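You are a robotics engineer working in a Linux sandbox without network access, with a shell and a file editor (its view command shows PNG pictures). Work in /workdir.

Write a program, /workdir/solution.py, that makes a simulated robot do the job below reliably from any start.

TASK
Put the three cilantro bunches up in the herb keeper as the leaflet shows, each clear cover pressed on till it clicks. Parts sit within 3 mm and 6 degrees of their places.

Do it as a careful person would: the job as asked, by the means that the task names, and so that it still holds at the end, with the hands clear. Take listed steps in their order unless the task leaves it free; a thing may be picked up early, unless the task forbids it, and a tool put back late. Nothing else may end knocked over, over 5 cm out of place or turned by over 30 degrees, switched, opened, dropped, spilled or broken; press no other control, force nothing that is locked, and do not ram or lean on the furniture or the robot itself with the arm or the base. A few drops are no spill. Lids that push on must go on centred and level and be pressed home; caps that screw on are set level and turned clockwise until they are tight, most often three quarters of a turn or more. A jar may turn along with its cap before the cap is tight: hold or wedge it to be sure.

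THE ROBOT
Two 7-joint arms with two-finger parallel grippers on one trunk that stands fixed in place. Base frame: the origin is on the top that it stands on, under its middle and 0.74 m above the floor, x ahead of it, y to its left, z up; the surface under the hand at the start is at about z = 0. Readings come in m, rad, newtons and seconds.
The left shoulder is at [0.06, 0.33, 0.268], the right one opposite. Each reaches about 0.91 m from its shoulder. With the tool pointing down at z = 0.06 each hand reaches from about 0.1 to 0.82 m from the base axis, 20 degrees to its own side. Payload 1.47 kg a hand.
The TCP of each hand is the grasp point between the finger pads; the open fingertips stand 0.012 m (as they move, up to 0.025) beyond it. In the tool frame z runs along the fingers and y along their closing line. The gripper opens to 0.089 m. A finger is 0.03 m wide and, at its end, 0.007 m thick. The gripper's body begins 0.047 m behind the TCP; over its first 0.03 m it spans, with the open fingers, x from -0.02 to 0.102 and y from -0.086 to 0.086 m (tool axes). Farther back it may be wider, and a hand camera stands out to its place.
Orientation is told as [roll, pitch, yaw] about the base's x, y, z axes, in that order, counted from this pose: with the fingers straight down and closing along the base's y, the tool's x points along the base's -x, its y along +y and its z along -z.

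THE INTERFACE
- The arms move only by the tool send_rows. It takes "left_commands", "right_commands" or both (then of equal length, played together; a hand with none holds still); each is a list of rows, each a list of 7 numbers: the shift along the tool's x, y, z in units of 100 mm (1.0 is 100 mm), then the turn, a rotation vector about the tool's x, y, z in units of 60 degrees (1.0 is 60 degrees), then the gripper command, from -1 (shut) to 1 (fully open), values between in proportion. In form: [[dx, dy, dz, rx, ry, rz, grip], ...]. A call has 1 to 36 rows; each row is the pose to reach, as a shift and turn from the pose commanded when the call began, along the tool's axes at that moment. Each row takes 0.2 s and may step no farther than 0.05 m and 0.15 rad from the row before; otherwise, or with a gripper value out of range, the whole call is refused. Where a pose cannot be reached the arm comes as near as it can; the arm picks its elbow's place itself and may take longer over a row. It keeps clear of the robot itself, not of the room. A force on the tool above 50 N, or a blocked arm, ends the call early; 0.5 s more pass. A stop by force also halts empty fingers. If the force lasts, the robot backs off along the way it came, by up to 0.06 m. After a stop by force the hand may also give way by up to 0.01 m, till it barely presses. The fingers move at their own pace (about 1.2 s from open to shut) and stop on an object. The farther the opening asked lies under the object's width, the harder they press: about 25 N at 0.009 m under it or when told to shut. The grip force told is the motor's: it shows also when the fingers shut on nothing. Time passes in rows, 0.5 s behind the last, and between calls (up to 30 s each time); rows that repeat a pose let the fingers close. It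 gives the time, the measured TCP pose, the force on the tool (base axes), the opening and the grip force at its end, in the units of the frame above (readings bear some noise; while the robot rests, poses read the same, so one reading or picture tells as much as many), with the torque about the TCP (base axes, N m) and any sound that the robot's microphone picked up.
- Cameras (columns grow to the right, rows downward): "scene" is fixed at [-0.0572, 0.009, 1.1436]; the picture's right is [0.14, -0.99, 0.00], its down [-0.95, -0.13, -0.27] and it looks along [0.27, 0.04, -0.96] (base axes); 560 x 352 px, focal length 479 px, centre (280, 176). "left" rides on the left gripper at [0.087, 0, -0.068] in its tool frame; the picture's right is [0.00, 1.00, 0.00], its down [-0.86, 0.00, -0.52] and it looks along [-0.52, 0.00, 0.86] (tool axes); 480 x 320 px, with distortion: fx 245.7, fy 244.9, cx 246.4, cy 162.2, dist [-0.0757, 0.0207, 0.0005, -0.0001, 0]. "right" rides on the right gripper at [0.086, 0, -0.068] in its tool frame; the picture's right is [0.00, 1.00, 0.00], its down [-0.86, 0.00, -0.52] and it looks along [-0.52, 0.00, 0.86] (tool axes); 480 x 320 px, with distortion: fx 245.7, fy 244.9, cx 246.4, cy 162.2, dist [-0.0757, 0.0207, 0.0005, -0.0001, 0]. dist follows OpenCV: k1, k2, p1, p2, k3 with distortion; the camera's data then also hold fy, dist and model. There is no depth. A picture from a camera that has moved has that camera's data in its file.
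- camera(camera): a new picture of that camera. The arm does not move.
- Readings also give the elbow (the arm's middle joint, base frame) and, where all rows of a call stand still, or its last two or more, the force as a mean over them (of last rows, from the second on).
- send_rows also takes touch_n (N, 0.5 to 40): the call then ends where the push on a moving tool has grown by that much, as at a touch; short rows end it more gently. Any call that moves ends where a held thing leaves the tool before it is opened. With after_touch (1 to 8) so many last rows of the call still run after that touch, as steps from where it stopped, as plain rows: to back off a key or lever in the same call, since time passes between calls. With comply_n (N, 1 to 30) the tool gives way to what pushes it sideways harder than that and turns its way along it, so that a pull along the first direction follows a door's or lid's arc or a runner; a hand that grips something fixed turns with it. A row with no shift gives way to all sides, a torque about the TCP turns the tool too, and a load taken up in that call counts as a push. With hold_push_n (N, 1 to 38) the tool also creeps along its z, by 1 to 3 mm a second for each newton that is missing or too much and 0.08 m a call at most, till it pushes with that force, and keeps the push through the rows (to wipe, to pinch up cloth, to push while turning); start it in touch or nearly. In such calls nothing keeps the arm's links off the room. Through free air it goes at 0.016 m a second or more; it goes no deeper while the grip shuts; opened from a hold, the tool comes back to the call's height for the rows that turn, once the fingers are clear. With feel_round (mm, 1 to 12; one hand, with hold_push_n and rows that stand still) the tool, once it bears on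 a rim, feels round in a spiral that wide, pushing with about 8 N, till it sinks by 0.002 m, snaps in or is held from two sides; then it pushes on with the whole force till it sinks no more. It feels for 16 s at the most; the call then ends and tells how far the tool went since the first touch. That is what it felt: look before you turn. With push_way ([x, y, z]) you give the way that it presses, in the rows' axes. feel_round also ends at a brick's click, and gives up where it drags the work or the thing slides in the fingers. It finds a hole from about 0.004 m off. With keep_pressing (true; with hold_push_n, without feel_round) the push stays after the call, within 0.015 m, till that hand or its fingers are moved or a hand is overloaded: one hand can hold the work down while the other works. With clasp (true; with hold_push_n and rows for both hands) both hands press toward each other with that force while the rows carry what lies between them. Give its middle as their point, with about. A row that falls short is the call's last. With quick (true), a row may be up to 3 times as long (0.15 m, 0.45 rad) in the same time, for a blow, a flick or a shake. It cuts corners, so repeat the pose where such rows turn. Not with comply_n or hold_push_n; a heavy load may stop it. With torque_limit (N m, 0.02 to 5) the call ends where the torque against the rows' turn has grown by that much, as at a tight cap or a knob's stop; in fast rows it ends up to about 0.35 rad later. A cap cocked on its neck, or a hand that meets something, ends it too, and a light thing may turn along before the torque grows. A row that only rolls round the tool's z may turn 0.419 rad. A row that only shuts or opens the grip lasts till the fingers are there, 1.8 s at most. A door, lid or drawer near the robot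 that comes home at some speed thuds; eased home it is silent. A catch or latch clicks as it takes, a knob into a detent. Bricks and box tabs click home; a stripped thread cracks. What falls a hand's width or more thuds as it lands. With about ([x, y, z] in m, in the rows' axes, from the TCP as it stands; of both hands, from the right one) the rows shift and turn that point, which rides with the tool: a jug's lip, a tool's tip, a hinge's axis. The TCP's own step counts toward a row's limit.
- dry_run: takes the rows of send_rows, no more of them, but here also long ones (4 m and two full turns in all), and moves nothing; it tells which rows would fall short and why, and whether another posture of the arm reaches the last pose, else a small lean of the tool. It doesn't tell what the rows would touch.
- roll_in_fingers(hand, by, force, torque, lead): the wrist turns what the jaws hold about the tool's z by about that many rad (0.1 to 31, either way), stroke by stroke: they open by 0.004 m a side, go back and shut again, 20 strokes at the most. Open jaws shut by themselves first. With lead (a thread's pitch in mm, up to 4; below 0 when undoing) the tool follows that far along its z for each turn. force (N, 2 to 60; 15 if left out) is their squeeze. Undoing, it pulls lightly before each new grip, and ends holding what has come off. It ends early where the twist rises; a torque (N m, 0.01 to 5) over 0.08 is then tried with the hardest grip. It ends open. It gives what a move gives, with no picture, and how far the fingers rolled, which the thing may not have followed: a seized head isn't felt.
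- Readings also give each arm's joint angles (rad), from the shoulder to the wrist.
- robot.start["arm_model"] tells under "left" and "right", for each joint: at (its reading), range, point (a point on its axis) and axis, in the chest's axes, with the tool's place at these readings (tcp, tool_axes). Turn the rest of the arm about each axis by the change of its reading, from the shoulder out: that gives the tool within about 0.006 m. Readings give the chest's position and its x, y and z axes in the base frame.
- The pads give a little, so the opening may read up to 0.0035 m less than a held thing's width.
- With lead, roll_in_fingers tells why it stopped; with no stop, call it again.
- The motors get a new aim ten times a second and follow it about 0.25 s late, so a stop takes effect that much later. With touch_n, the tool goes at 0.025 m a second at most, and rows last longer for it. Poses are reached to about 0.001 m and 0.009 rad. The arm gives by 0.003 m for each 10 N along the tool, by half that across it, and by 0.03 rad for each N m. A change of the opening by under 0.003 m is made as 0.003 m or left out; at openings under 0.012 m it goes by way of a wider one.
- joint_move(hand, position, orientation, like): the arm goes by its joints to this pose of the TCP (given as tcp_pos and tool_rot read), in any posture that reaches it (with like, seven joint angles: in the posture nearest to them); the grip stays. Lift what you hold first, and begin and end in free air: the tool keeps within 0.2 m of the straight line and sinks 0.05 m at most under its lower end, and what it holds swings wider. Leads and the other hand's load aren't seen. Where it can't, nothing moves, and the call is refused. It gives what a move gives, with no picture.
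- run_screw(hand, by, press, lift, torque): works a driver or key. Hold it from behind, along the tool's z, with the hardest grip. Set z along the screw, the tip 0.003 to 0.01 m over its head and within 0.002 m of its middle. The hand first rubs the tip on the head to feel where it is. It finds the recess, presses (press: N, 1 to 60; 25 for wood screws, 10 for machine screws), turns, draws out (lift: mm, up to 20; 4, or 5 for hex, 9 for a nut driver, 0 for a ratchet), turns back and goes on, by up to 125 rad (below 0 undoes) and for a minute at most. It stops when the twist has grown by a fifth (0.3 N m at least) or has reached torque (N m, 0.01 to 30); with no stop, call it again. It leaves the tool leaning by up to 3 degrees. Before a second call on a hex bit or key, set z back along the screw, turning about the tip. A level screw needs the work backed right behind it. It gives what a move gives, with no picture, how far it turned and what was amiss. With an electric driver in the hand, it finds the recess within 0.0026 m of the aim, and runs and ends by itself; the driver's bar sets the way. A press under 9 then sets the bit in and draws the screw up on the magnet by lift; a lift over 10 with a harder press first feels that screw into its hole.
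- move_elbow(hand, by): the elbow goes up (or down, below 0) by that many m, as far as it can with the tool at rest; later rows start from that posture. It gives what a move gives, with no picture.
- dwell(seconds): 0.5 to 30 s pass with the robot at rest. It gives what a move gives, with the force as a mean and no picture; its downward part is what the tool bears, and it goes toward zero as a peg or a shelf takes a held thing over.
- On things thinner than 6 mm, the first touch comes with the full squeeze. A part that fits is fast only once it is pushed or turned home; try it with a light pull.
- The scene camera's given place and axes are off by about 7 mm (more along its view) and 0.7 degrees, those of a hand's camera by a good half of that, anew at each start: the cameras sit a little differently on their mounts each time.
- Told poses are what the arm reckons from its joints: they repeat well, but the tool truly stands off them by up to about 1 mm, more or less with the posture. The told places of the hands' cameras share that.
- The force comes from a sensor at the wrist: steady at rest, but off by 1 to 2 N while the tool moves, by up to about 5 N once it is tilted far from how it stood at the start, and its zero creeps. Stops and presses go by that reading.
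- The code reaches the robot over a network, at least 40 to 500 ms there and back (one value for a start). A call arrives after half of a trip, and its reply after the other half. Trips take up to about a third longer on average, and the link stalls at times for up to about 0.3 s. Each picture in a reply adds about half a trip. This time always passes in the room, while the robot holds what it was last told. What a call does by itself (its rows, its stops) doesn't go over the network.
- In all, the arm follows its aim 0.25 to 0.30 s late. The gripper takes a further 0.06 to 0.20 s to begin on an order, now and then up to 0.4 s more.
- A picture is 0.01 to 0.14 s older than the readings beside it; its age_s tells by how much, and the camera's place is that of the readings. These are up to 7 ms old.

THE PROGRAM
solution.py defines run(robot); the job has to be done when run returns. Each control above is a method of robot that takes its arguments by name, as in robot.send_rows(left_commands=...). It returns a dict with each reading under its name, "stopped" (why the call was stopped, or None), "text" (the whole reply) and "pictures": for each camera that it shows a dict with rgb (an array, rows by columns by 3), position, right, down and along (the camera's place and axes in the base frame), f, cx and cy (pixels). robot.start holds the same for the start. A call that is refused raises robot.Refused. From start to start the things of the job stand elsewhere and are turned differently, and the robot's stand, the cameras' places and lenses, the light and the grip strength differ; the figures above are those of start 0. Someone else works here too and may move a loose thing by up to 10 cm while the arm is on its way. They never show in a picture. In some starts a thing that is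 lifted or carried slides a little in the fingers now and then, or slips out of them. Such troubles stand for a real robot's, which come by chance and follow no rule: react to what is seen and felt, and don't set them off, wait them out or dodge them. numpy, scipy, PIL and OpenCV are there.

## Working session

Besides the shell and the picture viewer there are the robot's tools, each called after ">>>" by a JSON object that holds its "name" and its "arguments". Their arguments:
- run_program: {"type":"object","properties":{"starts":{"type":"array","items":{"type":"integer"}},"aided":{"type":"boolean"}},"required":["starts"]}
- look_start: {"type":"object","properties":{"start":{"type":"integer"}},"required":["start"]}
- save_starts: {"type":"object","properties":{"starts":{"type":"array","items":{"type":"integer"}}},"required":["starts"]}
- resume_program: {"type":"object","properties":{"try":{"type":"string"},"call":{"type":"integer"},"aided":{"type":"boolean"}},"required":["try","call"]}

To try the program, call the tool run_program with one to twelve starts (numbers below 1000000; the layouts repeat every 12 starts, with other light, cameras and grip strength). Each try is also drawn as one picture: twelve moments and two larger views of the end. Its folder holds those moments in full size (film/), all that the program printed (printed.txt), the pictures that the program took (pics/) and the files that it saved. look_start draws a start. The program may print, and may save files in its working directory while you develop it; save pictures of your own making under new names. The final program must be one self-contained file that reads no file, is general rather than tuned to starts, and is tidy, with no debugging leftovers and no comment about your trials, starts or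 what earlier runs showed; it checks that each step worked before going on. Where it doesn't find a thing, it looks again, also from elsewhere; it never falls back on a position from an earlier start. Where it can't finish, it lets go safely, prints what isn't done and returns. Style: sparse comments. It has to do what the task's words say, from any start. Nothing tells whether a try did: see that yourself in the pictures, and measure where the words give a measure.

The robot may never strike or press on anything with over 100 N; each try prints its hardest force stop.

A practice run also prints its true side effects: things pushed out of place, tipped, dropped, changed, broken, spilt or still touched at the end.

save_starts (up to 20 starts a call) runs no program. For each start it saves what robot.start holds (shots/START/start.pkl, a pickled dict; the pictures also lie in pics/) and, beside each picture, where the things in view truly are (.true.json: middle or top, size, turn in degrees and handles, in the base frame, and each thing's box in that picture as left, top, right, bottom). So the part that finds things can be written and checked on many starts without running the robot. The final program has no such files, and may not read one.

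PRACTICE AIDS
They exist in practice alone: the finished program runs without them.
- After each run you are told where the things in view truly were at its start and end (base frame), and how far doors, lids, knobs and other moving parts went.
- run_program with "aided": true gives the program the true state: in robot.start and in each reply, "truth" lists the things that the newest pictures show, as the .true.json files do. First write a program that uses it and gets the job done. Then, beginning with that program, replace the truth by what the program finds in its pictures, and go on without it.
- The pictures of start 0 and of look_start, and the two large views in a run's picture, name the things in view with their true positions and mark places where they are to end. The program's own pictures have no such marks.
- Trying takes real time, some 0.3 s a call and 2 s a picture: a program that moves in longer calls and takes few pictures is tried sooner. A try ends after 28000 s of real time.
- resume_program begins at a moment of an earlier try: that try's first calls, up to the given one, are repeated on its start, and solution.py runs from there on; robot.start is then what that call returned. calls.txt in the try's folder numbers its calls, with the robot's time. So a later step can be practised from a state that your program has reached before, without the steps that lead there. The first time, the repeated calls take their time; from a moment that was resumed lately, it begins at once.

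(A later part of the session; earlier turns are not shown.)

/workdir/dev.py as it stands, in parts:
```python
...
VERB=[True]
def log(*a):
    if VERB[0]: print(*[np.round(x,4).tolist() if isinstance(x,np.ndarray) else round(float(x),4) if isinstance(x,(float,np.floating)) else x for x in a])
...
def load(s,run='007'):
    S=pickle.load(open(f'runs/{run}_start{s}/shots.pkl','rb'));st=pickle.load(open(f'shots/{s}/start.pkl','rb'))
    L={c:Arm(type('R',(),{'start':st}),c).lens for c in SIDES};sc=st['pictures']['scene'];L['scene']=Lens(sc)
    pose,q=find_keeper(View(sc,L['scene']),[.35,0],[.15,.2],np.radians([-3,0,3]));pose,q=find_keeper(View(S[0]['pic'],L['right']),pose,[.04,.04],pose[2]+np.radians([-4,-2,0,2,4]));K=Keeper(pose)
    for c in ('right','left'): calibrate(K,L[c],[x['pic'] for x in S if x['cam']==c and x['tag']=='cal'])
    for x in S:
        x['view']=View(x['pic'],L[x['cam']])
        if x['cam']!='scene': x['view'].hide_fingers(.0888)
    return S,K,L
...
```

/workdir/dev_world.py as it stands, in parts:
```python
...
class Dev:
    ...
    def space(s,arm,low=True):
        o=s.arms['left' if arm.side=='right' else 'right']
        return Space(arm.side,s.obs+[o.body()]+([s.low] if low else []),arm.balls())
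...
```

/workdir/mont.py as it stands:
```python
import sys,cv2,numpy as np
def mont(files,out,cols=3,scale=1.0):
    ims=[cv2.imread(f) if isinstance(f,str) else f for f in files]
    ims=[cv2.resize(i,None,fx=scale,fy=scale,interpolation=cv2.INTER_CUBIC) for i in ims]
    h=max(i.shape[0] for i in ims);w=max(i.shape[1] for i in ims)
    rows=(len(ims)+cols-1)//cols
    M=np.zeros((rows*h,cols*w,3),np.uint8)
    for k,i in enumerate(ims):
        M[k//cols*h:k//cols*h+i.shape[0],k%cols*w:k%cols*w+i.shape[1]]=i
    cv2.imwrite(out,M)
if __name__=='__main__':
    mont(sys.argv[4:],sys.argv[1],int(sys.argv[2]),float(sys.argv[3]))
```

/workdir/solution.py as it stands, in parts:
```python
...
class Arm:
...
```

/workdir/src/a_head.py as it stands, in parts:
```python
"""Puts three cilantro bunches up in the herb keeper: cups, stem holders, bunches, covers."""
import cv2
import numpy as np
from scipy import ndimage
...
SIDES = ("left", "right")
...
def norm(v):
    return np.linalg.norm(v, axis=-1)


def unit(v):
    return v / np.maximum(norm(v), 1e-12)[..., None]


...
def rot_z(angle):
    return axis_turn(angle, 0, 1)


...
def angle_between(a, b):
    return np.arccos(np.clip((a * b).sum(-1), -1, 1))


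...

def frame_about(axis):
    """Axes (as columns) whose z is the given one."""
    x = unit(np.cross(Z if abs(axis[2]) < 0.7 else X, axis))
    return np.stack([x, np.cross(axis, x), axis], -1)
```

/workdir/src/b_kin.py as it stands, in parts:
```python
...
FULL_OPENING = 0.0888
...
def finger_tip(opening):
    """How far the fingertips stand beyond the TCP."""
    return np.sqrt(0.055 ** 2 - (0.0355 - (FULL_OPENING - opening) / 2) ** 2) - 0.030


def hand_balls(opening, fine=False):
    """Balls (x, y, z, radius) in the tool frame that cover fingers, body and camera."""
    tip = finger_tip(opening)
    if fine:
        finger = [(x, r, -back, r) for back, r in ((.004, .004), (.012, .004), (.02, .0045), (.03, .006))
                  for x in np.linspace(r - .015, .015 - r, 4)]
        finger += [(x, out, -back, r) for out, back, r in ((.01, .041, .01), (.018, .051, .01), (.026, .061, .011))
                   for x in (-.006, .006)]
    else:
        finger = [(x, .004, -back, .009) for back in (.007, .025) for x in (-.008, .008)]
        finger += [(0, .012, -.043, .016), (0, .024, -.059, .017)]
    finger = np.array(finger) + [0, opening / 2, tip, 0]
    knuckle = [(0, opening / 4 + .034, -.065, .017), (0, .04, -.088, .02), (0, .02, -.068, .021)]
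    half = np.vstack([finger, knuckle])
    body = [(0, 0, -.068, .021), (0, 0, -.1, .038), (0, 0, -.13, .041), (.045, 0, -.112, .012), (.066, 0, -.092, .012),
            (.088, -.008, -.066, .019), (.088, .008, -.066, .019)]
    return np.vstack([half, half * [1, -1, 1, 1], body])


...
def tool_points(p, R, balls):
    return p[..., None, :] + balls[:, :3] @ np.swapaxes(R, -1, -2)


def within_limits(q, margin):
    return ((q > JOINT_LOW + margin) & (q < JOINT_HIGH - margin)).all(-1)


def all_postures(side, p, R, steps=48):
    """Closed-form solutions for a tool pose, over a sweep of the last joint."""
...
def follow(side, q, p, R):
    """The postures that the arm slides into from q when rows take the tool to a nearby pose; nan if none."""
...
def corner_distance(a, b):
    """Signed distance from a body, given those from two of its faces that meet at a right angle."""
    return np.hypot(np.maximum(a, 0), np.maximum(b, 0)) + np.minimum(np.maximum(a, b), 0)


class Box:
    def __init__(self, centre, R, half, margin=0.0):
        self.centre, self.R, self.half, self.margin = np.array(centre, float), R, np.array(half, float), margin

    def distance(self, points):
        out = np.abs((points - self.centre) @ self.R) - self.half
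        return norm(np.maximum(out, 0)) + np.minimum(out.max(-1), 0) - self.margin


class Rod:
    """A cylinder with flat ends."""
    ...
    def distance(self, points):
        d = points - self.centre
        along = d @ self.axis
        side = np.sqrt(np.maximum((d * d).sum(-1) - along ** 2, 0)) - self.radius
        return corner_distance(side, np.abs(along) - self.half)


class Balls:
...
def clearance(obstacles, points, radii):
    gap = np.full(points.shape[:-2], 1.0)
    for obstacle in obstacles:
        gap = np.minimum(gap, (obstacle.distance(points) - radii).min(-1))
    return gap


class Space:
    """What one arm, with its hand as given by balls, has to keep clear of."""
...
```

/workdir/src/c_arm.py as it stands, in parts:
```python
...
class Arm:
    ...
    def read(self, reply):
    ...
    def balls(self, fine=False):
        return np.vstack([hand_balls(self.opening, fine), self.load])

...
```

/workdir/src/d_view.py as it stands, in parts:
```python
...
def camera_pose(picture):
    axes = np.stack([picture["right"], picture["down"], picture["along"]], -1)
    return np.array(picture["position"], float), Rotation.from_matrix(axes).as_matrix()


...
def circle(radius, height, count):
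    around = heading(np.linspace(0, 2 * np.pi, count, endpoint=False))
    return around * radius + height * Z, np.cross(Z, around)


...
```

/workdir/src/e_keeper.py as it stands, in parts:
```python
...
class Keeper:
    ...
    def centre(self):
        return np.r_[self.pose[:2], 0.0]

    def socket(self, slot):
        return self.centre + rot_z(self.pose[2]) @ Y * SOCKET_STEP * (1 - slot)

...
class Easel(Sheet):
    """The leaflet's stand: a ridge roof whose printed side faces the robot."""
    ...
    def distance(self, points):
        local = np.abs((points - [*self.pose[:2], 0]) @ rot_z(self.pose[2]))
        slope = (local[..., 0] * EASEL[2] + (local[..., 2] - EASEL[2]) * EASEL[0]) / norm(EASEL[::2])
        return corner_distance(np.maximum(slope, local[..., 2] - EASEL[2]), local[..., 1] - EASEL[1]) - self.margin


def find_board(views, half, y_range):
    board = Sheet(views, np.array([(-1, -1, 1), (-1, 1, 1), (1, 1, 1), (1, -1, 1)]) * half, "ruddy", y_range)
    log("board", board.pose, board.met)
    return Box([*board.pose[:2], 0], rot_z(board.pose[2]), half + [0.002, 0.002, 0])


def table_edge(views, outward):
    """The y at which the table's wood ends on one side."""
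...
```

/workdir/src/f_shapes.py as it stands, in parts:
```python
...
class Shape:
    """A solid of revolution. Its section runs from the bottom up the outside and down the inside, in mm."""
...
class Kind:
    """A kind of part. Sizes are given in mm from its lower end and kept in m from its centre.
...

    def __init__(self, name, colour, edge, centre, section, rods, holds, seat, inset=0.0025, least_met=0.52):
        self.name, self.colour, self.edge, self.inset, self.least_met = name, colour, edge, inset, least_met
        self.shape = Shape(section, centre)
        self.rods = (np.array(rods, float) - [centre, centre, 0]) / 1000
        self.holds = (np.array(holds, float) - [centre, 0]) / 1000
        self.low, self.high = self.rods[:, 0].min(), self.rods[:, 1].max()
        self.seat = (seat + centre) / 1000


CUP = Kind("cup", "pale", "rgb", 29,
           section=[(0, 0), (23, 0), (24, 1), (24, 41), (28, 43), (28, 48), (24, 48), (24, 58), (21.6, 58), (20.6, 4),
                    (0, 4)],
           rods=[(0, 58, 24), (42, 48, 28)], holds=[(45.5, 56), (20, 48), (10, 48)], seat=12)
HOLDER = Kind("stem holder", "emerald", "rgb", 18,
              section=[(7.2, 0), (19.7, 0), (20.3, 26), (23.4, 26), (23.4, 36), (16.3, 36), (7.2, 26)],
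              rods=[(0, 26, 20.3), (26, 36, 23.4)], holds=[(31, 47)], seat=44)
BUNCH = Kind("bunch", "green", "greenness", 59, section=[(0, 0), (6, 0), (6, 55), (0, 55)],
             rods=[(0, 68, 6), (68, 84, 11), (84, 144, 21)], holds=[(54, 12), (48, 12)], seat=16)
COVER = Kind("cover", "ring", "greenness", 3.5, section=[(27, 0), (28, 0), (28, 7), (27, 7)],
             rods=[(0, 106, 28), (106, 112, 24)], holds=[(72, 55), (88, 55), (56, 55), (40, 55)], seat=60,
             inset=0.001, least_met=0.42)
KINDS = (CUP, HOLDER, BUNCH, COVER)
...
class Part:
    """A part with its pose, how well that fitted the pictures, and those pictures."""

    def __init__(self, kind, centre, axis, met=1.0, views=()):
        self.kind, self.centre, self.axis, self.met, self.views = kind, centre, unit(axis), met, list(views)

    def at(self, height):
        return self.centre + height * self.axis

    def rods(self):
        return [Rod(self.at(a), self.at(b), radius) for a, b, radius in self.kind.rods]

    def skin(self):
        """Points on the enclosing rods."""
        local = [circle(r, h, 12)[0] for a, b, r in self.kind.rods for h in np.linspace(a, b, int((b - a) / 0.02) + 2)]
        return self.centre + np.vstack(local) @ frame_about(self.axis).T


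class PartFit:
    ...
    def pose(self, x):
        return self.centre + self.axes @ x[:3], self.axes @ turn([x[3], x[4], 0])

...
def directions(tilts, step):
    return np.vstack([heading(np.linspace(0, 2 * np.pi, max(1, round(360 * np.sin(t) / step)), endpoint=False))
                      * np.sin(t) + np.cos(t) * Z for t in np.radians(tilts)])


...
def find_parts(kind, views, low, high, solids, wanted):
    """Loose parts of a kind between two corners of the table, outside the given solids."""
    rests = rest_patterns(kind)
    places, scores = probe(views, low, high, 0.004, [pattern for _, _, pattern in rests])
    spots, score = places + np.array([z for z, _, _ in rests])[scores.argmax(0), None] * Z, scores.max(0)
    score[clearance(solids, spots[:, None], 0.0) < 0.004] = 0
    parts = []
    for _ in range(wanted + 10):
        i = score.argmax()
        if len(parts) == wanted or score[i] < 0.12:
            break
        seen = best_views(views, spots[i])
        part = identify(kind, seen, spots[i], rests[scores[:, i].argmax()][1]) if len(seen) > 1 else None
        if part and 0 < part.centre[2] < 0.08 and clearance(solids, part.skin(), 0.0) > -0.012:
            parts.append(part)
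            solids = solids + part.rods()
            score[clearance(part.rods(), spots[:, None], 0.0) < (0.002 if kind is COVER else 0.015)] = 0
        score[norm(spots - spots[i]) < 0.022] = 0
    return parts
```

View /workdir/v/a.png

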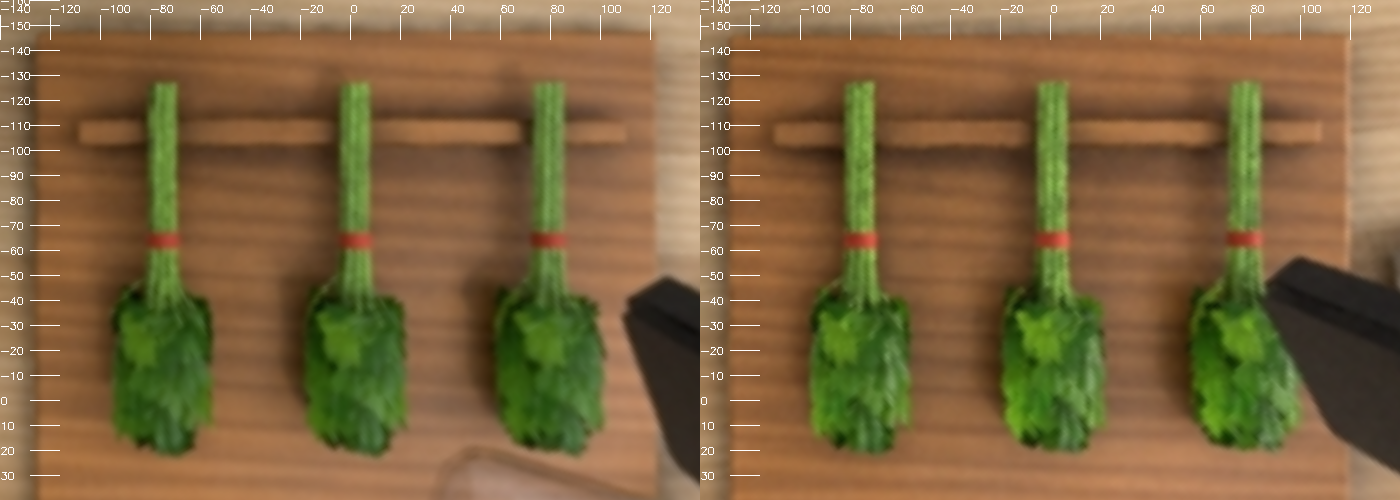

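```bash
cd /workdir && python3 - <<'EOF'
s=open('src/f_shapes.py').read()
a=s.index('BUNCH = Kind');b=s.index('COVER = Kind')
s=s[:a]+'''BUNCH = Kind("bunch", "green", "greenness", 62, section=[(0, 0), (5.8, 0), (5.8, 58.5), (0, 58.5)],
             rods=[(0, 67, 6), (67, 81, 9), (81, 144, 21)], holds=[(52, 12), (45, 12)], seat=16)
'''+s[b:]
s=s.replace('''        local = [circle(r, h, 12)[0] for a, b, r in self.kind.rods for h in np.linspace(a, b, int((b - a) / 0.02) + 2)]''','''        local = [circle(r, h, 8 if r > 0.01 else 3)[0] for a, b, r in self.kind.rods
                 for h in np.linspace(a, b, int((b - a) / 0.03) + 2)]''')
s=s.replace('''        if part and 0 < part.centre[2] < 0.08 and clearance(solids, part.skin(), 0.0) > -0.012:
''','''        if (part and 0 < part.centre[2] < 0.08 and clearance(solids, part.skin(), 0.0) > -0.012
                and not any(part.matches(other, 0.012, 0.5) for other in parts)):
''')
s=s.replace('''    def rods(self):
        return [Rod(self.at(a)''','''    def matches(self, other, distance, angle):
        return norm(self.centre - other.centre) < distance and angle_between(self.axis, other.axis) < angle

    def rods(self):
        return [Rod(self.at(a)''')
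open('src/f_shapes.py','w').write(s)
s=open('src/a_head.py').read()
s=s.replace('''def frame_about(axis):
    """Axes (as columns) whose z is the given one."""
    x = unit(np.cross(Z if abs(axis[2]) < 0.7 else X, axis))
''','''def frame_about(axis, x=None):
    """Axes (as columns) whose z is the given one and whose x is near the given one."""
    x = unit(np.cross(Z if abs(axis[2]) < 0.7 else X, axis) if x is None else x - (x @ axis) * axis)
''')
open('src/a_head.py','w').write(s)
EOF
cat > src/g_plan.py <<'EOF'
# ---------------------------------------------------------------- planning grasps

CLUTTER_TOP = 0.135  # no loose part reaches higher
ROLLS = np.radians(np.arange(0, 360, 10))


class Grip:
    """A part as it sits between the fingers, in the tool frame."""

    def __init__(self, held, width, cost=0.0):
        self.held, self.width, self.cost = held, width, cost

    def tool_poses(self, part, rolls):
        R = frame_about(part.axis) @ rot_z(rolls) @ frame_about(self.held.axis, Y).T
        return part.centre - R @ self.held.centre, R

    def part(self, p, R):
        return Part(self.held.kind, p + R @ self.held.centre, R @ self.held.axis)

    def load(self):
        skin = self.held.skin()
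        return np.c_[skin, np.zeros(len(skin))]


def list_grips(kind):
    """Grips that leave the hand clear of the part, the surest first. Lean is the tool's angle to the part's axis."""
    grips = []
    for rank, (height, width) in enumerate(kind.holds):
        hand = hand_balls(width + 0.004, fine=True)
        for lean in np.radians([0] + [way * a for a in (15, 30, 45, 55, 65, 75, 90, 105, 120, 135) for way in (1, -1)]):
            axis = np.array([np.sin(lean), 0, -np.cos(lean)])
            for depth in (0.017, 0.012, 0.008, 0.005):
                held = Part(kind, (finger_tip(width) - depth) * Z - height * axis, axis)
                margin = np.where(hand[:, 2] > -0.02, 0.0, 0.005)
                if clearance(held.rods(), hand[:, :3], hand[:, 3] + margin) > 0:
                    cost = 0.3 * rank + 0.7 * (abs(lean) - kind.lean) ** 2 + (0.017 - depth) ** 2 * 8000
                    grips.append(Grip(held, width, cost))
    return sorted(grips, key=lambda grip: grip.cost)


def near(obstacles, point, reach=0.26):
    return [obstacle for obstacle in obstacles if obstacle.distance(point[None])[0] < reach]


def hand_gaps(obstacles, p, R, balls):
    """Clearance of the hand; its body, which is known less well than the fingers, is taken to be larger."""
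    return clearance(obstacles, tool_points(p, R, balls), balls[:, 3] + np.where(balls[:, 2] < -0.04, 0.004, 0))


def straight(a, b):
    return np.linspace(a, b, int(norm(b - a) / 0.035) + 2)[1:]


def tightness(gap, wanted):
    return np.maximum(1 - gap / wanted, 0) ** 2


def lowest(p, R, balls):
    return (tool_points(p, R, balls)[..., 2] - balls[:, 3]).min(-1)


def best_postures(arm, space, R, stops):
    """Postures at the first stop from which the tool can go straight through the others, and their costs."""
    first = all_postures(arm.side, stops[0], R, 36)
    gap = np.minimum(space.gaps(first)[0], 0.05) if len(first) else np.zeros(0)
    cost = 0.12 * norm(first - arm.q) + 0.1 * np.abs(first[:, 1] - 0.2) + tightness(gap, 0.05)
    keep = np.argsort(cost + 99 * (gap < 0.012))[:min(14, (gap >= 0.012).sum())]
    first, gap, q = first[keep], gap[keep], first[keep]
    for p in np.vstack([straight(a, b) for a, b in zip(stops, stops[1:])] + [np.zeros((0, 3))]):
        if not len(q):
            break
        after = follow(arm.side, q, p, R)
        keep = within_limits(after, 0.15) & (np.abs(after - q).max(-1) < 0.35)
        first, q = first[keep], after[keep]
        gap = np.minimum(gap[keep], space.gaps(q)[0]) if len(q) else gap[keep]
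    first, gap = first[gap > 0.01], gap[gap > 0.01]
    cost = 0.12 * norm(first - arm.q) + 1.5 * tightness(gap, 0.045) + tightness(np.abs(np.sin(first[:, 5])), 0.3)
    return first[np.argsort(cost)], np.sort(cost)


class Approach:
    """How the tool, turned as R, comes to the place p: from start, with the arm in one of these postures."""

    def __init__(self, cost, postures, start, p, R, end):
        self.cost, self.postures, self.start, self.p, self.R, self.end = cost, postures, start, p, R, end


def first_free(obstacles, p, R, balls, shifts, margin):
    """The first of these shifts along which the hand passes freely."""
    for shift in shifts:
        way = straight(p, p + shift)
        if hand_gaps(obstacles, way, R, balls).min() > margin:
            return p + shift
    return None


def back_off(obstacles, p, R, balls, least):
    """A place behind p on the tool's axis, above all loose parts if that can be."""
    needed = (CLUTTER_TOP - lowest(p, R, balls)) / max(-R[2, 2], 0.3)
    lengths = np.unique(np.clip([needed, 0.7 * needed, 0], least, 0.15))[::-1]
    for length in lengths:
        start = first_free(obstacles, p, R, balls, [-length * R[:, 2]], 0.0005)
        if start is not None and hand_gaps(obstacles, start, R, balls) > 0.006:
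            return start
    return None


def cheapest(arm, space, costs, stops_for, tries=6):
    """The cheapest approach among the tool's rolls; stops_for gives R and the stops for a roll, or None."""
    best, found = None, 0
    for i in np.argsort(costs):
        if not np.isfinite(costs[i]) or found == tries or (best and costs[i] >= best.cost):
            break
        way = stops_for(i)
        if way is not None:
            postures, extra = best_postures(arm, space, *way)
            found += len(extra) > 0
            if len(extra) and (best is None or costs[i] + extra[0] < best.cost):
                best = Approach(costs[i] + extra[0], postures, *way[1][:2], way[0], way[1][-1])
    return best


def wrist_cost(arm, p, R):
    """A rough price for the arm's having to take the tool to these poses."""
    return 0.25 * angle_between(R[..., 0], arm.R[:, 0]) / np.pi + 0.3 * (1 + R[..., 2, 2]) + 9 * (R[..., 2, 2] > 0.05)


class Pick:
    """The ways to take a part with a grip."""

    def __init__(self, arm, others, part, grip):
        self.arm, self.others, self.part, self.grip = arm, others, part, grip
        self.close_by = near(others, part.centre, 0.35)
        self.p, self.R = grip.tool_poses(part, ROLLS)
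        up = self.R[:, 2, 2] > 0.05
        shut = hand_gaps(self.close_by, self.p, self.R, hand_balls(grip.width, True))
        self.openings = np.minimum(grip.width + np.array([0.024, 0.016, 0.010]), FULL_OPENING)
        gaps = np.array([np.minimum(shut, hand_gaps(self.close_by + part.rods(), self.p, self.R, hand_balls(o, True)))
                         for o in self.openings])
        costs = np.where((gaps > 0.001) & ~up, 1.5 * tightness(gaps, 0.009), np.inf)
        self.choice, self.costs = costs.argmin(0), costs.min(0) + wrist_cost(arm, self.p, self.R)
        self.costs += 3 * self.R[:, 2, 1] ** 2

    def stops(self, i):
        p, R, opening = self.p[i], self.R[i], self.openings[self.choice[i]]
        start = back_off(self.close_by + self.part.rods(), p, R, hand_balls(opening, True), 0.06)
        hand, load = hand_balls(self.grip.width, True), self.grip.load()
        rise = np.clip(CLUTTER_TOP - lowest(p, R, np.vstack([hand, load])), 0.04, 0.15)
        ways = [Z] + [unit(Z + lean * a) for lean in (0.4, 0.9) for a in (-R[:, 2], *directions([90], 45))]
        load[:, 3] = -0.004
        for shift in [length * way for length in (rise, 0.06) for way in ways] if start is not None else ():
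            end = first_free(self.close_by, p, R, np.vstack([hand, load]), [shift], 0.0005)
            if end is not None and hand_gaps(self.close_by, end, R, np.vstack([hand, load])) > 0.012:
                return R, [start, p, end]
        return None

    def best(self):
        approach = cheapest(self.arm, Space(self.arm.side, self.others, hand_balls(0.07)), self.costs, self.stops)
        if approach:
            approach.opening = self.openings[self.choice[np.abs(self.R - approach.R).sum((1, 2)).argmin()]]
        return approach


class Put:
    """The ways to lower a held part to its goal from a height of lead above it."""

    def __init__(self, arm, others, goal, grip, lead):
        self.arm, self.others, self.goal, self.grip, self.lead = arm, others, goal, grip, lead
        self.close_by = near(others, goal.centre, 0.35)
        self.p, self.R = grip.tool_poses(goal, ROLLS)
        self.opening = min(grip.width + 0.014, FULL_OPENING)
        self.shut, self.open = hand_balls(grip.width + 0.003, True), hand_balls(self.opening, True)
        gaps = np.minimum(hand_gaps(self.close_by, self.p, self.R, self.shut),
                          hand_gaps(self.close_by, self.p, self.R, self.open))
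        self.costs = np.where(gaps > 0.0005, 1.5 * tightness(gaps, 0.012), np.inf) + wrist_cost(arm, self.p, self.R)

    def stops(self, i):
        p, R = self.p[i], self.R[i]
        start = first_free(self.close_by, p, R, self.shut, [self.lead * Z], 0.0005)
        end = back_off(self.close_by + self.goal.rods(), p, R, self.open, 0.06)
        return None if start is None or end is None else (R, [start, p, end])

    def best(self):
        return cheapest(self.arm, Space(self.arm.side, self.others, hand_balls(0.07)), self.costs, self.stops)


def plan_transfer(arm, part, pick_obstacles, put_for):
    """The best (cost, grip, pick, put) for taking a part to a goal; put_for gives the Put for a grip."""
    options = []
    for grip in GRIPS[part.kind]:
        pick = Pick(arm, pick_obstacles, part, grip)
        if np.isfinite(pick.costs.min()):
            put = put_for(grip)
            options.append((grip.cost + pick.costs.min() + put.costs.min(), grip, pick, put))
    best, found = None, 0
    for bound, grip, pick, put in sorted(options, key=lambda option: option[0])[:25]:
        if bound > 8 or found == 3 or (best and bound >= best[0] - 0.3):
            break
        pick = pick.best()
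        put = pick and put.best()
        if put:
            found += 1
            if best is None or grip.cost + pick.cost + put.cost < best[0]:
                best = (grip.cost + pick.cost + put.cost, grip, pick, put)
    return best


GRIPS = {kind: list_grips(kind) for kind in KINDS}


EOF
python3 - <<'EOF'
s=open('/workdir/src/f_shapes.py').read()
s=s.replace("seat, inset=0.0025, least_met=0.52):","seat, lean=0.0, inset=0.0025,\n                 least_met=0.52):").replace("        self.shape = Shape(section, centre)\n","        self.shape, self.lean = Shape(section, centre), lean\n").replace("(45, 12)], seat=16)","(45, 12)], seat=16, lean=1.2)")
open('/workdir/src/f_shapes.py','w').write(s)
EOF
cat > src/h_scene.py <<'EOF'
# ---------------------------------------------------------------- what is where

class Scene:
    """All that is known of the table."""

    def __init__(self, keeper, views, scene_eye):
        self.keeper, self.scene_eye = keeper, scene_eye
        self.loose, self.boards = [], []
        self.slots = [[], [], []]
        self.measure_room(views, 0.02)

    def measure_room(self, views, margin):
        self.easel = Easel(views, margin)
        self.edges = table_edge(views, 1), table_edge(views, -1)
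        log("room", self.easel.pose, self.easel.met, np.array(self.edges))

    def measure_boards(self, views):
        y = self.keeper.pose[1]
        herbs = find_board(views, HERB_BOARD, (y - 0.42, y - 0.15))
        rail = Box(herbs.centre - 0.107 * herbs.R[:, 0], herbs.R, (0.007, 0.112, 0.022))
        self.boards = [find_board(views, CUP_BOARD, (y + 0.15, y + 0.42)), herbs, rail]

    def fixtures(self):
        left, right = self.edges
        level = np.eye(3)
        return [Box((0, 0, -0.5), level, (2, 2, 0.5)), Box((0, right - 0.5, 0), level, (2, 0.5, 2)),
                Box((0, left + 0.502, COUNTER_TOP - 0.018), level, (2, 0.5, 0.02)),
                Box((0, left + 0.58, 0), level, (2, 0.5, COUNTER_TOP + 0.11)),
                Rod((0, 0, 0), (0, 0, 0.25), 0.08), Rod((0, 0, 0.1), (-0.12, 0, 1), 0.05),
                Balls(self.scene_eye[None], 0.09), self.easel, self.keeper.box()] + self.boards

    def goal(self, kind, slot):
        return Part(kind, self.keeper.socket(slot) + kind.seat * Z, Z)

    def put_up(self):
        return [self.goal(kind, slot) for slot, kinds in enumerate(self.slots) for kind in kinds]

    def solids(self, without=None):
        parts = [part for part in self.loose if part is not without] + self.put_up()
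        return self.fixtures() + [rod for part in parts for rod in part.rods()]

    def open_slots(self, kind):
        return [slot for slot in (1, 0, 2) if len(self.slots[slot]) == KINDS.index(kind)]

    def top(self, slot):
        return max([BASE_TOP] + [kind.seat + kind.high for kind in self.slots[slot]])


EOF
cat > t.py <<'EOF'
exec(open('dev.py').read())
import os
print({k.name:len(g) for k,g in GRIPS.items()})
for s in map(int,sys.argv[1:]):
    VERB[0]=False
    S,K,L=load(s);V=[x['view'] for x in S if x['tag'] in('cal','survey')];st=pickle.load(open(f'shots/{s}/start.pkl','rb'))
    sc=Scene(K,V,np.array(st['pictures']['scene']['position']));sc.measure_room(V,.004);sc.measure_boards(V)
    f=f'parts{s}.pkl'
    if not os.path.exists(f):
        for kind in KINDS:
            c='left' if kind in(CUP,HOLDER) else 'right';W=[x['view'] for x in S if x['cam']==c]
            sc.loose+=find_parts(kind,W,(.1,K.pose[1]-(.15 if c=='left' else .5)),(.65,K.pose[1]+(.53 if c=='left' else .15)),[sc.easel,K.box()]+[r for p in sc.loose for r in p.rods()],3)
        pickle.dump([(KINDS.index(p.kind),p.centre,p.axis) for p in sc.loose],open(f,'wb'))
    sc.loose=[Part(KINDS[k],c,a) for k,c,a in pickle.load(open(f,'rb'))]
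    A={c:Arm(type('R',(),{'start':st}),c) for c in SIDES}
    for kind in KINDS:
        arm=A['left' if kind in(CUP,HOLDER) else 'right']
        for slot in (1,0,2):
            res=[];t0=time.time()
            for p in [p for p in sc.loose if p.kind is kind]:
                O=sc.solids(p);goal=sc.goal(kind,slot);goal.centre=goal.centre+Z*{BUNCH:.034,HOLDER:.006}.get(kind,0)
                own=[r for k in sc.slots[slot] for r in sc.goal(k,slot).rods()] if kind is COVER else []
                b=plan_transfer(arm,p,O,lambda g:Put(arm,O,goal,g,sc.top(slot)+.04-goal.at(kind.low)[2]))
                res.append((b[0] if b else 99,p,b))
            if not res: continue
            c,p,b=min(res,key=lambda r:r[0])
            d=''
            if b: g=b[1];d=f'lean {np.degrees(np.arctan2(g.held.axis[0],-g.held.axis[2])):.0f} c{g.held.centre} costs {g.cost:.2f} {b[2].cost:.2f} {b[3].cost:.2f} open {b[2].opening:.3f}'
            print(s,kind.name,[round(r[0].item(),1) if r[2] else None for r in res],f'tilt {np.degrees(angle_between(p.axis,Z)):.0f}',d,round(time.time()-t0,1),flush=True)
            sc.loose.remove(p);sc.slots[slot].append(kind)
EOF
python3 t.py 0 2 > o1.txt 2>&1 & python3 t.py 7 8 > o2.txt 2>&1; wait; cat o1.txt o2.txt | cut -c1-170
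```

```text
{'cup': 208, 'stem holder': 84, 'bunch': 87, 'cover': 231}
0 cup [1.6, 0.9, 1.5] tilt 20 lean 0 c[0.     0.     0.0211] costs 0.00 0.38 0.56 open 0.080 22.5
0 cup [1.6, 1.5] tilt 1 lean 0 c[0.     0.     0.0211] costs 0.00 0.95 0.55 open 0.080 16.3
0 cup [1.6] tilt 1 lean -15 c[0.0043 0.     0.0255] costs 0.25 0.87 0.50 open 0.080 10.2
0 stem holder [1.7, 1.8, 2.8] tilt 1 lean 0 c[0.    0.    0.028] costs 0.65 0.12 0.98 open 0.071 12.4
0 stem holder [1.8, 2.8] tilt 1 lean 0 c[0.    0.    0.028] costs 0.65 0.14 0.97 open 0.071 8.3
0 stem holder [2.8] tilt 20 lean -15 c[0.0034 0.     0.0276] costs 0.70 0.93 1.15 open 0.071 3.9
0 bunch [2.7, 2.9, 1.9] tilt 90 lean -65 c[-0.0091  0.      0.0127] costs 0.65 0.29 0.91 open 0.036 21.8
0 bunch [2.8, 3.5] tilt 91 lean -65 c[-0.0091  0.      0.0127] costs 0.65 1.18 0.96 open 0.036 14.4
0 bunch [2.8] tilt 91 lean 75 c[0.0097 0.     0.0143] costs 0.66 1.39 0.80 open 0.028 10.0
0 cover [2.9, 4.6, 2.5] tilt 90 lean 55 c[-0.0561  0.      0.049 ] costs 0.85 0.39 1.24 open 0.079 36.1
0 cover [3.3, 3.5] tilt 90 lean 55 c[-0.0692  0.      0.0582] costs 1.15 1.13 1.02 open 0.065 23.2
0 cover [2.6] tilt 90 lean 55 c[-0.0561  0.      0.049 ] costs 0.85 1.24 0.48 open 0.065 12.1
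2 cup [1.2, 1.7, None] tilt 1 lean 0 c[0.     0.     0.0211] costs 0.00 0.58 0.58 open 0.080 17.4
2 cup [1.5, None] tilt 0 lean 0 c[0.     0.     0.0211] costs 0.00 1.12 0.38 open 0.080 11.1
2 cup [None] tilt 83  3.7
2 stem holder [2.2, 2.2, 3.0] tilt 0 lean 0 c[0.    0.    0.028] costs 0.65 0.59 1.00 open 0.071 10.7
2 stem holder [1.6, 3.1] tilt 1 lean 0 c[0.    0.    0.028] costs 0.65 0.28 0.68 open 0.071 6.9
2 stem holder [3.0] tilt 22 lean -30 c[0.0065 0.     0.0223] costs 0.39 0.93 1.72 open 0.071 3.4
2 bunch [2.4, 2.5, 2.5] tilt 91 lean -65 c[-0.0091  0.      0.0127] costs 0.65 0.81 0.91 open 0.028 15.1
2 bunch [2.7, 2.5] tilt 87 lean -65 c[-0.0091  0.      0.0127] costs 0.65 0.94 0.89 open 0.036 11.0
2 bunch [2.5] tilt 90 lean 75 c[0.0097 0.     0.0143] costs 0.66 1.04 0.78 open 0.036 4.7
2 cover [3.6, 2.8, 2.6] tilt 89 lean 55 c[-0.0692  0.      0.0582] costs 1.15 0.77 0.65 open 0.079 24.8
2 cover [3.1, 2.3] tilt 90 lean -55 c[0.0561 0.     0.049 ] costs 0.85 0.89 0.61 open 0.079 16.4
2 cover [3.3] tilt 90 lean -65 c[0.0621 0.     0.0387] costs 1.10 1.30 0.88 open 0.079 10.4
{'cup': 208, 'stem holder': 84, 'bunch': 87, 'cover': 231}
7 cup [0.6, 0.4, None] tilt 0 lean 0 c[0.     0.     0.0211] costs 0.00 0.12 0.28 open 0.080 15.3
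7 cup [0.6, None] tilt 0 lean 15 c[-0.0043  0.      0.0255] costs 0.25 0.12 0.21 open 0.080 10.7
7 cup [None] tilt 176  4.2
7 stem holder [1.5, 1.4, None] tilt 0 lean 0 c[0.    0.    0.028] costs 0.65 0.11 0.68 open 0.071 6.2
7 stem holder [1.5, None] tilt 1 lean 0 c[0.    0.    0.028] costs 0.65 0.13 0.71 open 0.071 3.7
7 stem holder [None] tilt 81  1.5
7 bunch [2.3, 2.0, 1.8] tilt 90 lean -75 c[-0.0097  0.      0.0103] costs 0.21 0.36 1.23 open 0.036 16.9
7 bunch [2.3, 1.9] tilt 90 lean -75 c[-0.0097  0.      0.0103] costs 0.21 0.55 1.13 open 0.036 12.2
7 bunch [2.0] tilt 91 lean 75 c[0.0097 0.     0.0143] costs 0.66 0.58 0.81 open 0.036 7.5
7 cover [None, 0.9, 1.0] tilt 1 lean 0 c[0.     0.     0.0943] costs 0.50 0.14 0.22 open 0.079 33.9
7 cover [3.2, 1.0] tilt 2 lean -15 c[0.0219 0.     0.0914] costs 0.55 0.20 0.27 open 0.079 22.3
7 cover [3.3] tilt 90 lean -75 c[0.0662 0.     0.0275] costs 1.40 0.98 0.93 open 0.079 14.2
8 cup [2.0, 1.1, None] tilt 0 lean 0 c[0.     0.     0.0211] costs 0.00 0.81 0.29 open 0.080 19.2
8 cup [2.1, None] tilt 85 lean -30 c[0.0082 0.     0.0239] costs 0.39 1.30 0.37 open 0.080 10.3
8 cup [None] tilt 84  3.1
8 stem holder [1.5, 1.4, 1.9] tilt 1 lean 0 c[0.    0.    0.028] costs 0.65 0.11 0.68 open 0.071 8.0
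8 stem holder [1.5, 1.9] tilt 1 lean 0 c[0.    0.    0.028] costs 0.65 0.14 0.69 open 0.071 5.2
8 stem holder [1.9] tilt 25 lean -15 c[0.0034 0.     0.0276] costs 0.70 0.34 0.88 open 0.071 2.7
8 bunch [2.3, 2.2, 2.1] tilt 90 lean -65 c[-0.0091  0.      0.0127] costs 0.65 0.60 0.88 open 0.028 12.7
8 bunch [2.3, 2.2] tilt 89 lean -65 c[-0.0091  0.      0.0127] costs 0.65 0.68 0.89 open 0.036 10.3
8 bunch [2.3] tilt 89 lean -75 c[-0.0097  0.      0.0143] costs 0.66 0.60 1.07 open 0.028 5.1
8 cover [2.1, 3.7] tilt 90 lean 55 c[-0.0561  0.      0.049 ] costs 0.85 0.79 0.51 open 0.079 18.4
8 cover [2.7] tilt 90 lean -75 c[0.0662 0.     0.0225] costs 1.20 0.72 0.76 open 0.079 12.1
```

```bash
cd /workdir && python3 - <<'EOF'
s=open('src/g_plan.py').read()
a=s.index('def cheapest(');b=s.index('GRIPS = {')
s=s[:a]+'''class Moves:
    """The ways for an arm to have a part at some pose in some grip: one for each roll about the part's axis."""

    def __init__(self, arm, others, part, grip):
        self.arm, self.others, self.part, self.grip = arm, others, part, grip
        self.close_by = near(others, part.centre, 0.35)
        p, R = grip.tool_poses(part, ROLLS)
        usable = (R[:, 2, 2] < 0.05) & (np.abs(R[:, 2, 1]) < 0.6)
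        self.p, self.R = p[usable], R[usable]
        self.costs = (0.25 * angle_between(self.R[:, :, 0], arm.R[:, 0]) / np.pi + 0.3 * (1 + self.R[:, 2, 2])
                      + 3 * self.R[:, 2, 1] ** 2)

    def gaps(self, opening, obstacles):
        gaps, open_ = np.full(len(self.p), -1.0), np.isfinite(self.costs)
        if open_.any():
            gaps[open_] = hand_gaps(obstacles, self.p[open_], self.R[open_], hand_balls(opening, True))
        return gaps

    def bound(self):
        return self.costs.min(initial=np.inf)

    def best(self):
        space = Space(self.arm.side, self.others, hand_balls(0.07))
        best, found = None, 0
        for i in np.argsort(self.costs)[:18]:
            if not np.isfinite(self.costs[i]) or found == 4 or (best and self.costs[i] + 0.15 >= best.cost):
                break
            stops = self.stops(i)
            postures, extra = best_postures(self.arm, space, self.R[i], stops) if stops else ((), ())
            found += len(extra) > 0
            if len(extra) and (best is None or self.costs[i] + extra[0] < best.cost):
                best = Approach(self.costs[i] + extra[0], postures, self.R[i], *stops, self.openings[i])
        return best


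class Pick(Moves):
    """Going to a part along the tool's axis and lifting it."""

    def __init__(self, arm, others, part, grip):
        super().__init__(arm, others, part, grip)
        around = near(self.close_by, part.centre, 0.22)
        shut = self.gaps(grip.width, around)
        self.costs[shut < 0.001] = np.inf
        openings = np.minimum(grip.width + np.array([0.024, 0.016, 0.010]), FULL_OPENING)
        gaps = np.array([np.minimum(shut, self.gaps(opening, around + part.rods())) for opening in openings])
        costs = np.where(gaps > 0.001, 1.5 * tightness(gaps, 0.009), np.inf)
        self.openings, self.costs = openings[costs.argmin(0)], self.costs + costs.min(0)

    def stops(self, i):
        p, R = self.p[i], self.R[i]
        start = back_off(self.close_by + self.part.rods(), p, R, hand_balls(self.openings[i], True))
        if start is None:
            return None
        balls = np.vstack([hand_balls(self.grip.width, True), self.grip.load() - [0, 0, 0, 0.008]])
        rise = np.clip(CLUTTER_TOP + 0.008 - lowest(p, R, balls), 0.04, 0.15)
        ways = [Z] + [unit(Z + lean * a) for lean in (0.4, 0.9) for a in (-R[:, 2], *directions([90], 45))]
        for end in [p + length * way for length in (rise, 0.06) for way in ways]:
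            if hand_gaps(self.close_by, end, R, balls) > 0.012 and passes(self.close_by, p, end, R, balls):
                return start, p, end
        return None


class Put(Moves):
    """Lowering a held part to its goal from a height of lead above it, and drawing back."""

    def __init__(self, arm, others, goal, grip, lead):
        super().__init__(arm, others, goal, grip)
        self.lead, self.opening = lead, min(grip.width + 0.014, FULL_OPENING)
        self.openings = np.full(len(self.p), self.opening)
        around = near(self.close_by, goal.centre, 0.22)
        gaps = np.minimum(self.gaps(grip.width + 0.003, around), self.gaps(self.opening, around))
        self.costs += np.where(gaps > 0.0005, 1.5 * tightness(gaps, 0.012), np.inf)

    def stops(self, i):
        p, R = self.p[i], self.R[i]
        start = p + self.lead * Z
        end = back_off(self.close_by + self.part.rods(), p, R, hand_balls(self.opening, True))
        free = end is not None and passes(self.close_by, p, start, R, hand_balls(self.grip.width + 0.003, True))
        return (start, p, end) if free else None


def plan_transfer(arm, part, obstacles, put_for, limit=8.0):
    """The best (cost, grip, pick, put) under a limit for taking a part to a goal; put_for gives a grip's Put."""
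    queue = [(grip.cost + 0.5, k, grip, None, None) for k, grip in enumerate(GRIPS[part.kind])]
    best, tried = None, 0
    while queue and queue[0][0] < (best[0] - 0.5 if best else limit) and tried < (5 if best else 30):
        _, k, grip, pick, put = heapq.heappop(queue)
        if pick is None:
            pick = Pick(arm, obstacles, part, grip)
            if pick.bound() < limit:
                put = put_for(grip)
                heapq.heappush(queue, (grip.cost + pick.bound() + put.bound(), k, grip, pick, put))
            continue
        tried += 1
        pick = pick.best()
        put = pick and put.best()
        if put and grip.cost + pick.cost + put.cost < (best[0] if best else limit):
            best = (grip.cost + pick.cost + put.cost, grip, pick, put)
    return best


'''+s[b:]
a=s.index('class Approach');b=s.index('class Moves')
s=s[:a]+'''class Approach:
    """The tool, turned as R, goes from start to p and on to end; postures are those that the arm may start in."""

    def __init__(self, cost, postures, R, start, p, end, opening):
        self.cost, self.postures, self.R, self.opening = cost, postures, R, opening
        self.start, self.p, self.end = start, p, end


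def passes(obstacles, a, b, R, balls):
    return hand_gaps(obstacles, np.linspace(a, b, int(norm(b - a) / 0.012) + 2), R, balls).min() > 0.0005


def back_off(obstacles, p, R, balls):
    """A place behind p on the tool's axis, above all loose parts if that can be."""
    needed = (CLUTTER_TOP - lowest(p, R, balls)) / max(-R[2, 2], 0.3)
    for length in np.unique(np.clip([needed, 0.7 * needed, 0], 0.06, 0.15))[::-1]:
        start = p - length * R[:, 2]
        if hand_gaps(obstacles, start, R, balls) > 0.006 and passes(obstacles, p, start, R, balls):
            return start
    return None


'''+s[b:]
s=s.replace("def near(obstacles, point, reach=0.26):","def near(obstacles, point, reach):")
open('src/g_plan.py','w').write(s)
s=open('src/a_head.py').read().replace("import cv2\n","import heapq\nfrom functools import lru_cache\n\nimport cv2\n").replace("    return np.linalg.norm(v, axis=-1)","    return np.sqrt(np.einsum(\"...i,...i\", v, v))")
open('src/a_head.py','w').write(s)
s=open('src/b_kin.py').read().replace("def hand_balls(","@lru_cache(maxsize=256)\ndef hand_balls(")
s=s.replace('''        out = np.abs((points - self.centre) @ self.R) - self.half
        return norm(np.maximum(out, 0)) + np.minimum(out.max(-1), 0) - self.margin''','''        out = np.abs((points - self.centre) @ self.R) - self.half
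        deepest = np.maximum(np.maximum(out[..., 0], out[..., 1]), out[..., 2])
        return norm(np.maximum(out, 0)) + np.minimum(deepest, 0)''').replace("R, half, margin=0.0):\n        self.centre, self.R, self.half, self.margin = np.array(centre, float), R, np.array(half, float), margin","R, half):\n        self.centre, self.R, self.half = np.array(centre, float), R, np.array(half, float)")
s=s.replace("np.maximum((d * d).sum(-1) - along ** 2, 0)","np.maximum(np.einsum(\"...i,...i\", d, d) - along ** 2, 0)")
s=s.replace("    return np.hypot(np.maximum(a, 0), np.maximum(b, 0)) +","    return np.sqrt(np.maximum(a, 0) ** 2 + np.maximum(b, 0) ** 2) +")
open('src/b_kin.py','w').write(s)
EOF
export OMP_NUM_THREADS=1 OPENBLAS_NUM_THREADS=1; python3 t.py 0 2 > o1.txt 2>&1 & python3 t.py 1 5 > o2.txt 2>&1; wait; cat o1.txt o2.txt | cut -c1-170 | awk 'NR%2==0'
```

```text
0 cup [2.0, 0.9, 1.6] tilt 20 lean 0 c[0.     0.     0.0211] costs 0.00 0.38 0.56 open 0.080 5.4
0 cup [2.2] tilt 1 lean 30 c[-0.0082  0.      0.0189] costs 0.19 0.86 1.14 open 0.080 2.8
0 stem holder [2.0, 2.7] tilt 1 lean 0 c[0.    0.    0.028] costs 0.65 0.40 0.97 open 0.071 4.5
0 bunch [2.3, 3.7, 1.9] tilt 90 lean -65 c[-0.0091  0.      0.0127] costs 0.65 0.29 0.91 open 0.036 6.8
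0 bunch [2.8] tilt 91 lean 75 c[0.0097 0.     0.0143] costs 0.66 1.39 0.80 open 0.028 2.6
0 cover [3.3, 3.5] tilt 90 lean 55 c[-0.0692  0.      0.0582] costs 1.15 1.13 1.02 open 0.065 2.7
2 cup [1.2, 2.0, None] tilt 1 lean 0 c[0.     0.     0.0211] costs 0.00 0.58 0.58 open 0.080 5.8
2 cup [None] tilt 83  1.0
2 stem holder [2.0, 3.2] tilt 0 lean 15 c[-0.0034  0.      0.0186] costs 0.05 0.12 1.80 open 0.071 5.1
2 bunch [2.1, 2.5, 2.5] tilt 91 lean 75 c[0.0097 0.     0.0143] costs 0.66 0.62 0.78 open 0.036 7.7
2 bunch [2.5] tilt 90 lean 75 c[0.0097 0.     0.0143] costs 0.66 1.04 0.78 open 0.036 2.4
2 cover [3.1, 2.3] tilt 90 lean -55 c[0.0561 0.     0.049 ] costs 0.85 0.89 0.61 open 0.079 2.6
{'cup': 208, 'stem holder': 84, 'bunch': 87, 'cover': 231}
1 cup [0.4, 1.8] tilt 0 lean 0 c[0.     0.     0.0211] costs 0.00 0.14 0.27 open 0.080 2.4
1 stem holder [1.5, 1.4, 1.4] tilt 0 lean 0 c[0.    0.    0.028] costs 0.65 0.06 0.69 open 0.071 1.2
1 stem holder [1.5] tilt 0 lean 0 c[0.    0.    0.028] costs 0.65 0.18 0.71 open 0.071 0.4
1 bunch [2.4] tilt 91 lean -75 c[-0.0097  0.      0.0143] costs 0.66 0.59 1.12 open 0.036 2.3
1 cover [2.5, 2.3] tilt 90 lean -55 c[0.0561 0.     0.049 ] costs 0.85 0.78 0.66 open 0.079 3.7
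5 cup [0.4, 1.7, 1.6] tilt 1 lean 0 c[0.     0.     0.0211] costs 0.00 0.14 0.27 open 0.080 6.8
5 cup [1.8] tilt 0 lean 15 c[-0.0043  0.      0.0255] costs 0.25 1.26 0.24 open 0.080 2.9
5 stem holder [1.4, 1.4] tilt 1 lean 0 c[0.    0.    0.028] costs 0.65 0.11 0.65 open 0.071 0.7
5 bunch [2.3, 2.1, 1.9] tilt 91 lean 75 c[0.0097 0.     0.0103] costs 0.21 0.76 0.93 open 0.036 8.5
5 bunch [2.3] tilt 91 lean 75 c[0.0097 0.     0.0143] costs 0.66 0.82 0.81 open 0.036 3.1
5 cover [6.5, 3.1] tilt 84 lean -55 c[0.0561 0.     0.049 ] costs 0.85 1.58 0.64 open 0.071 3.2
```

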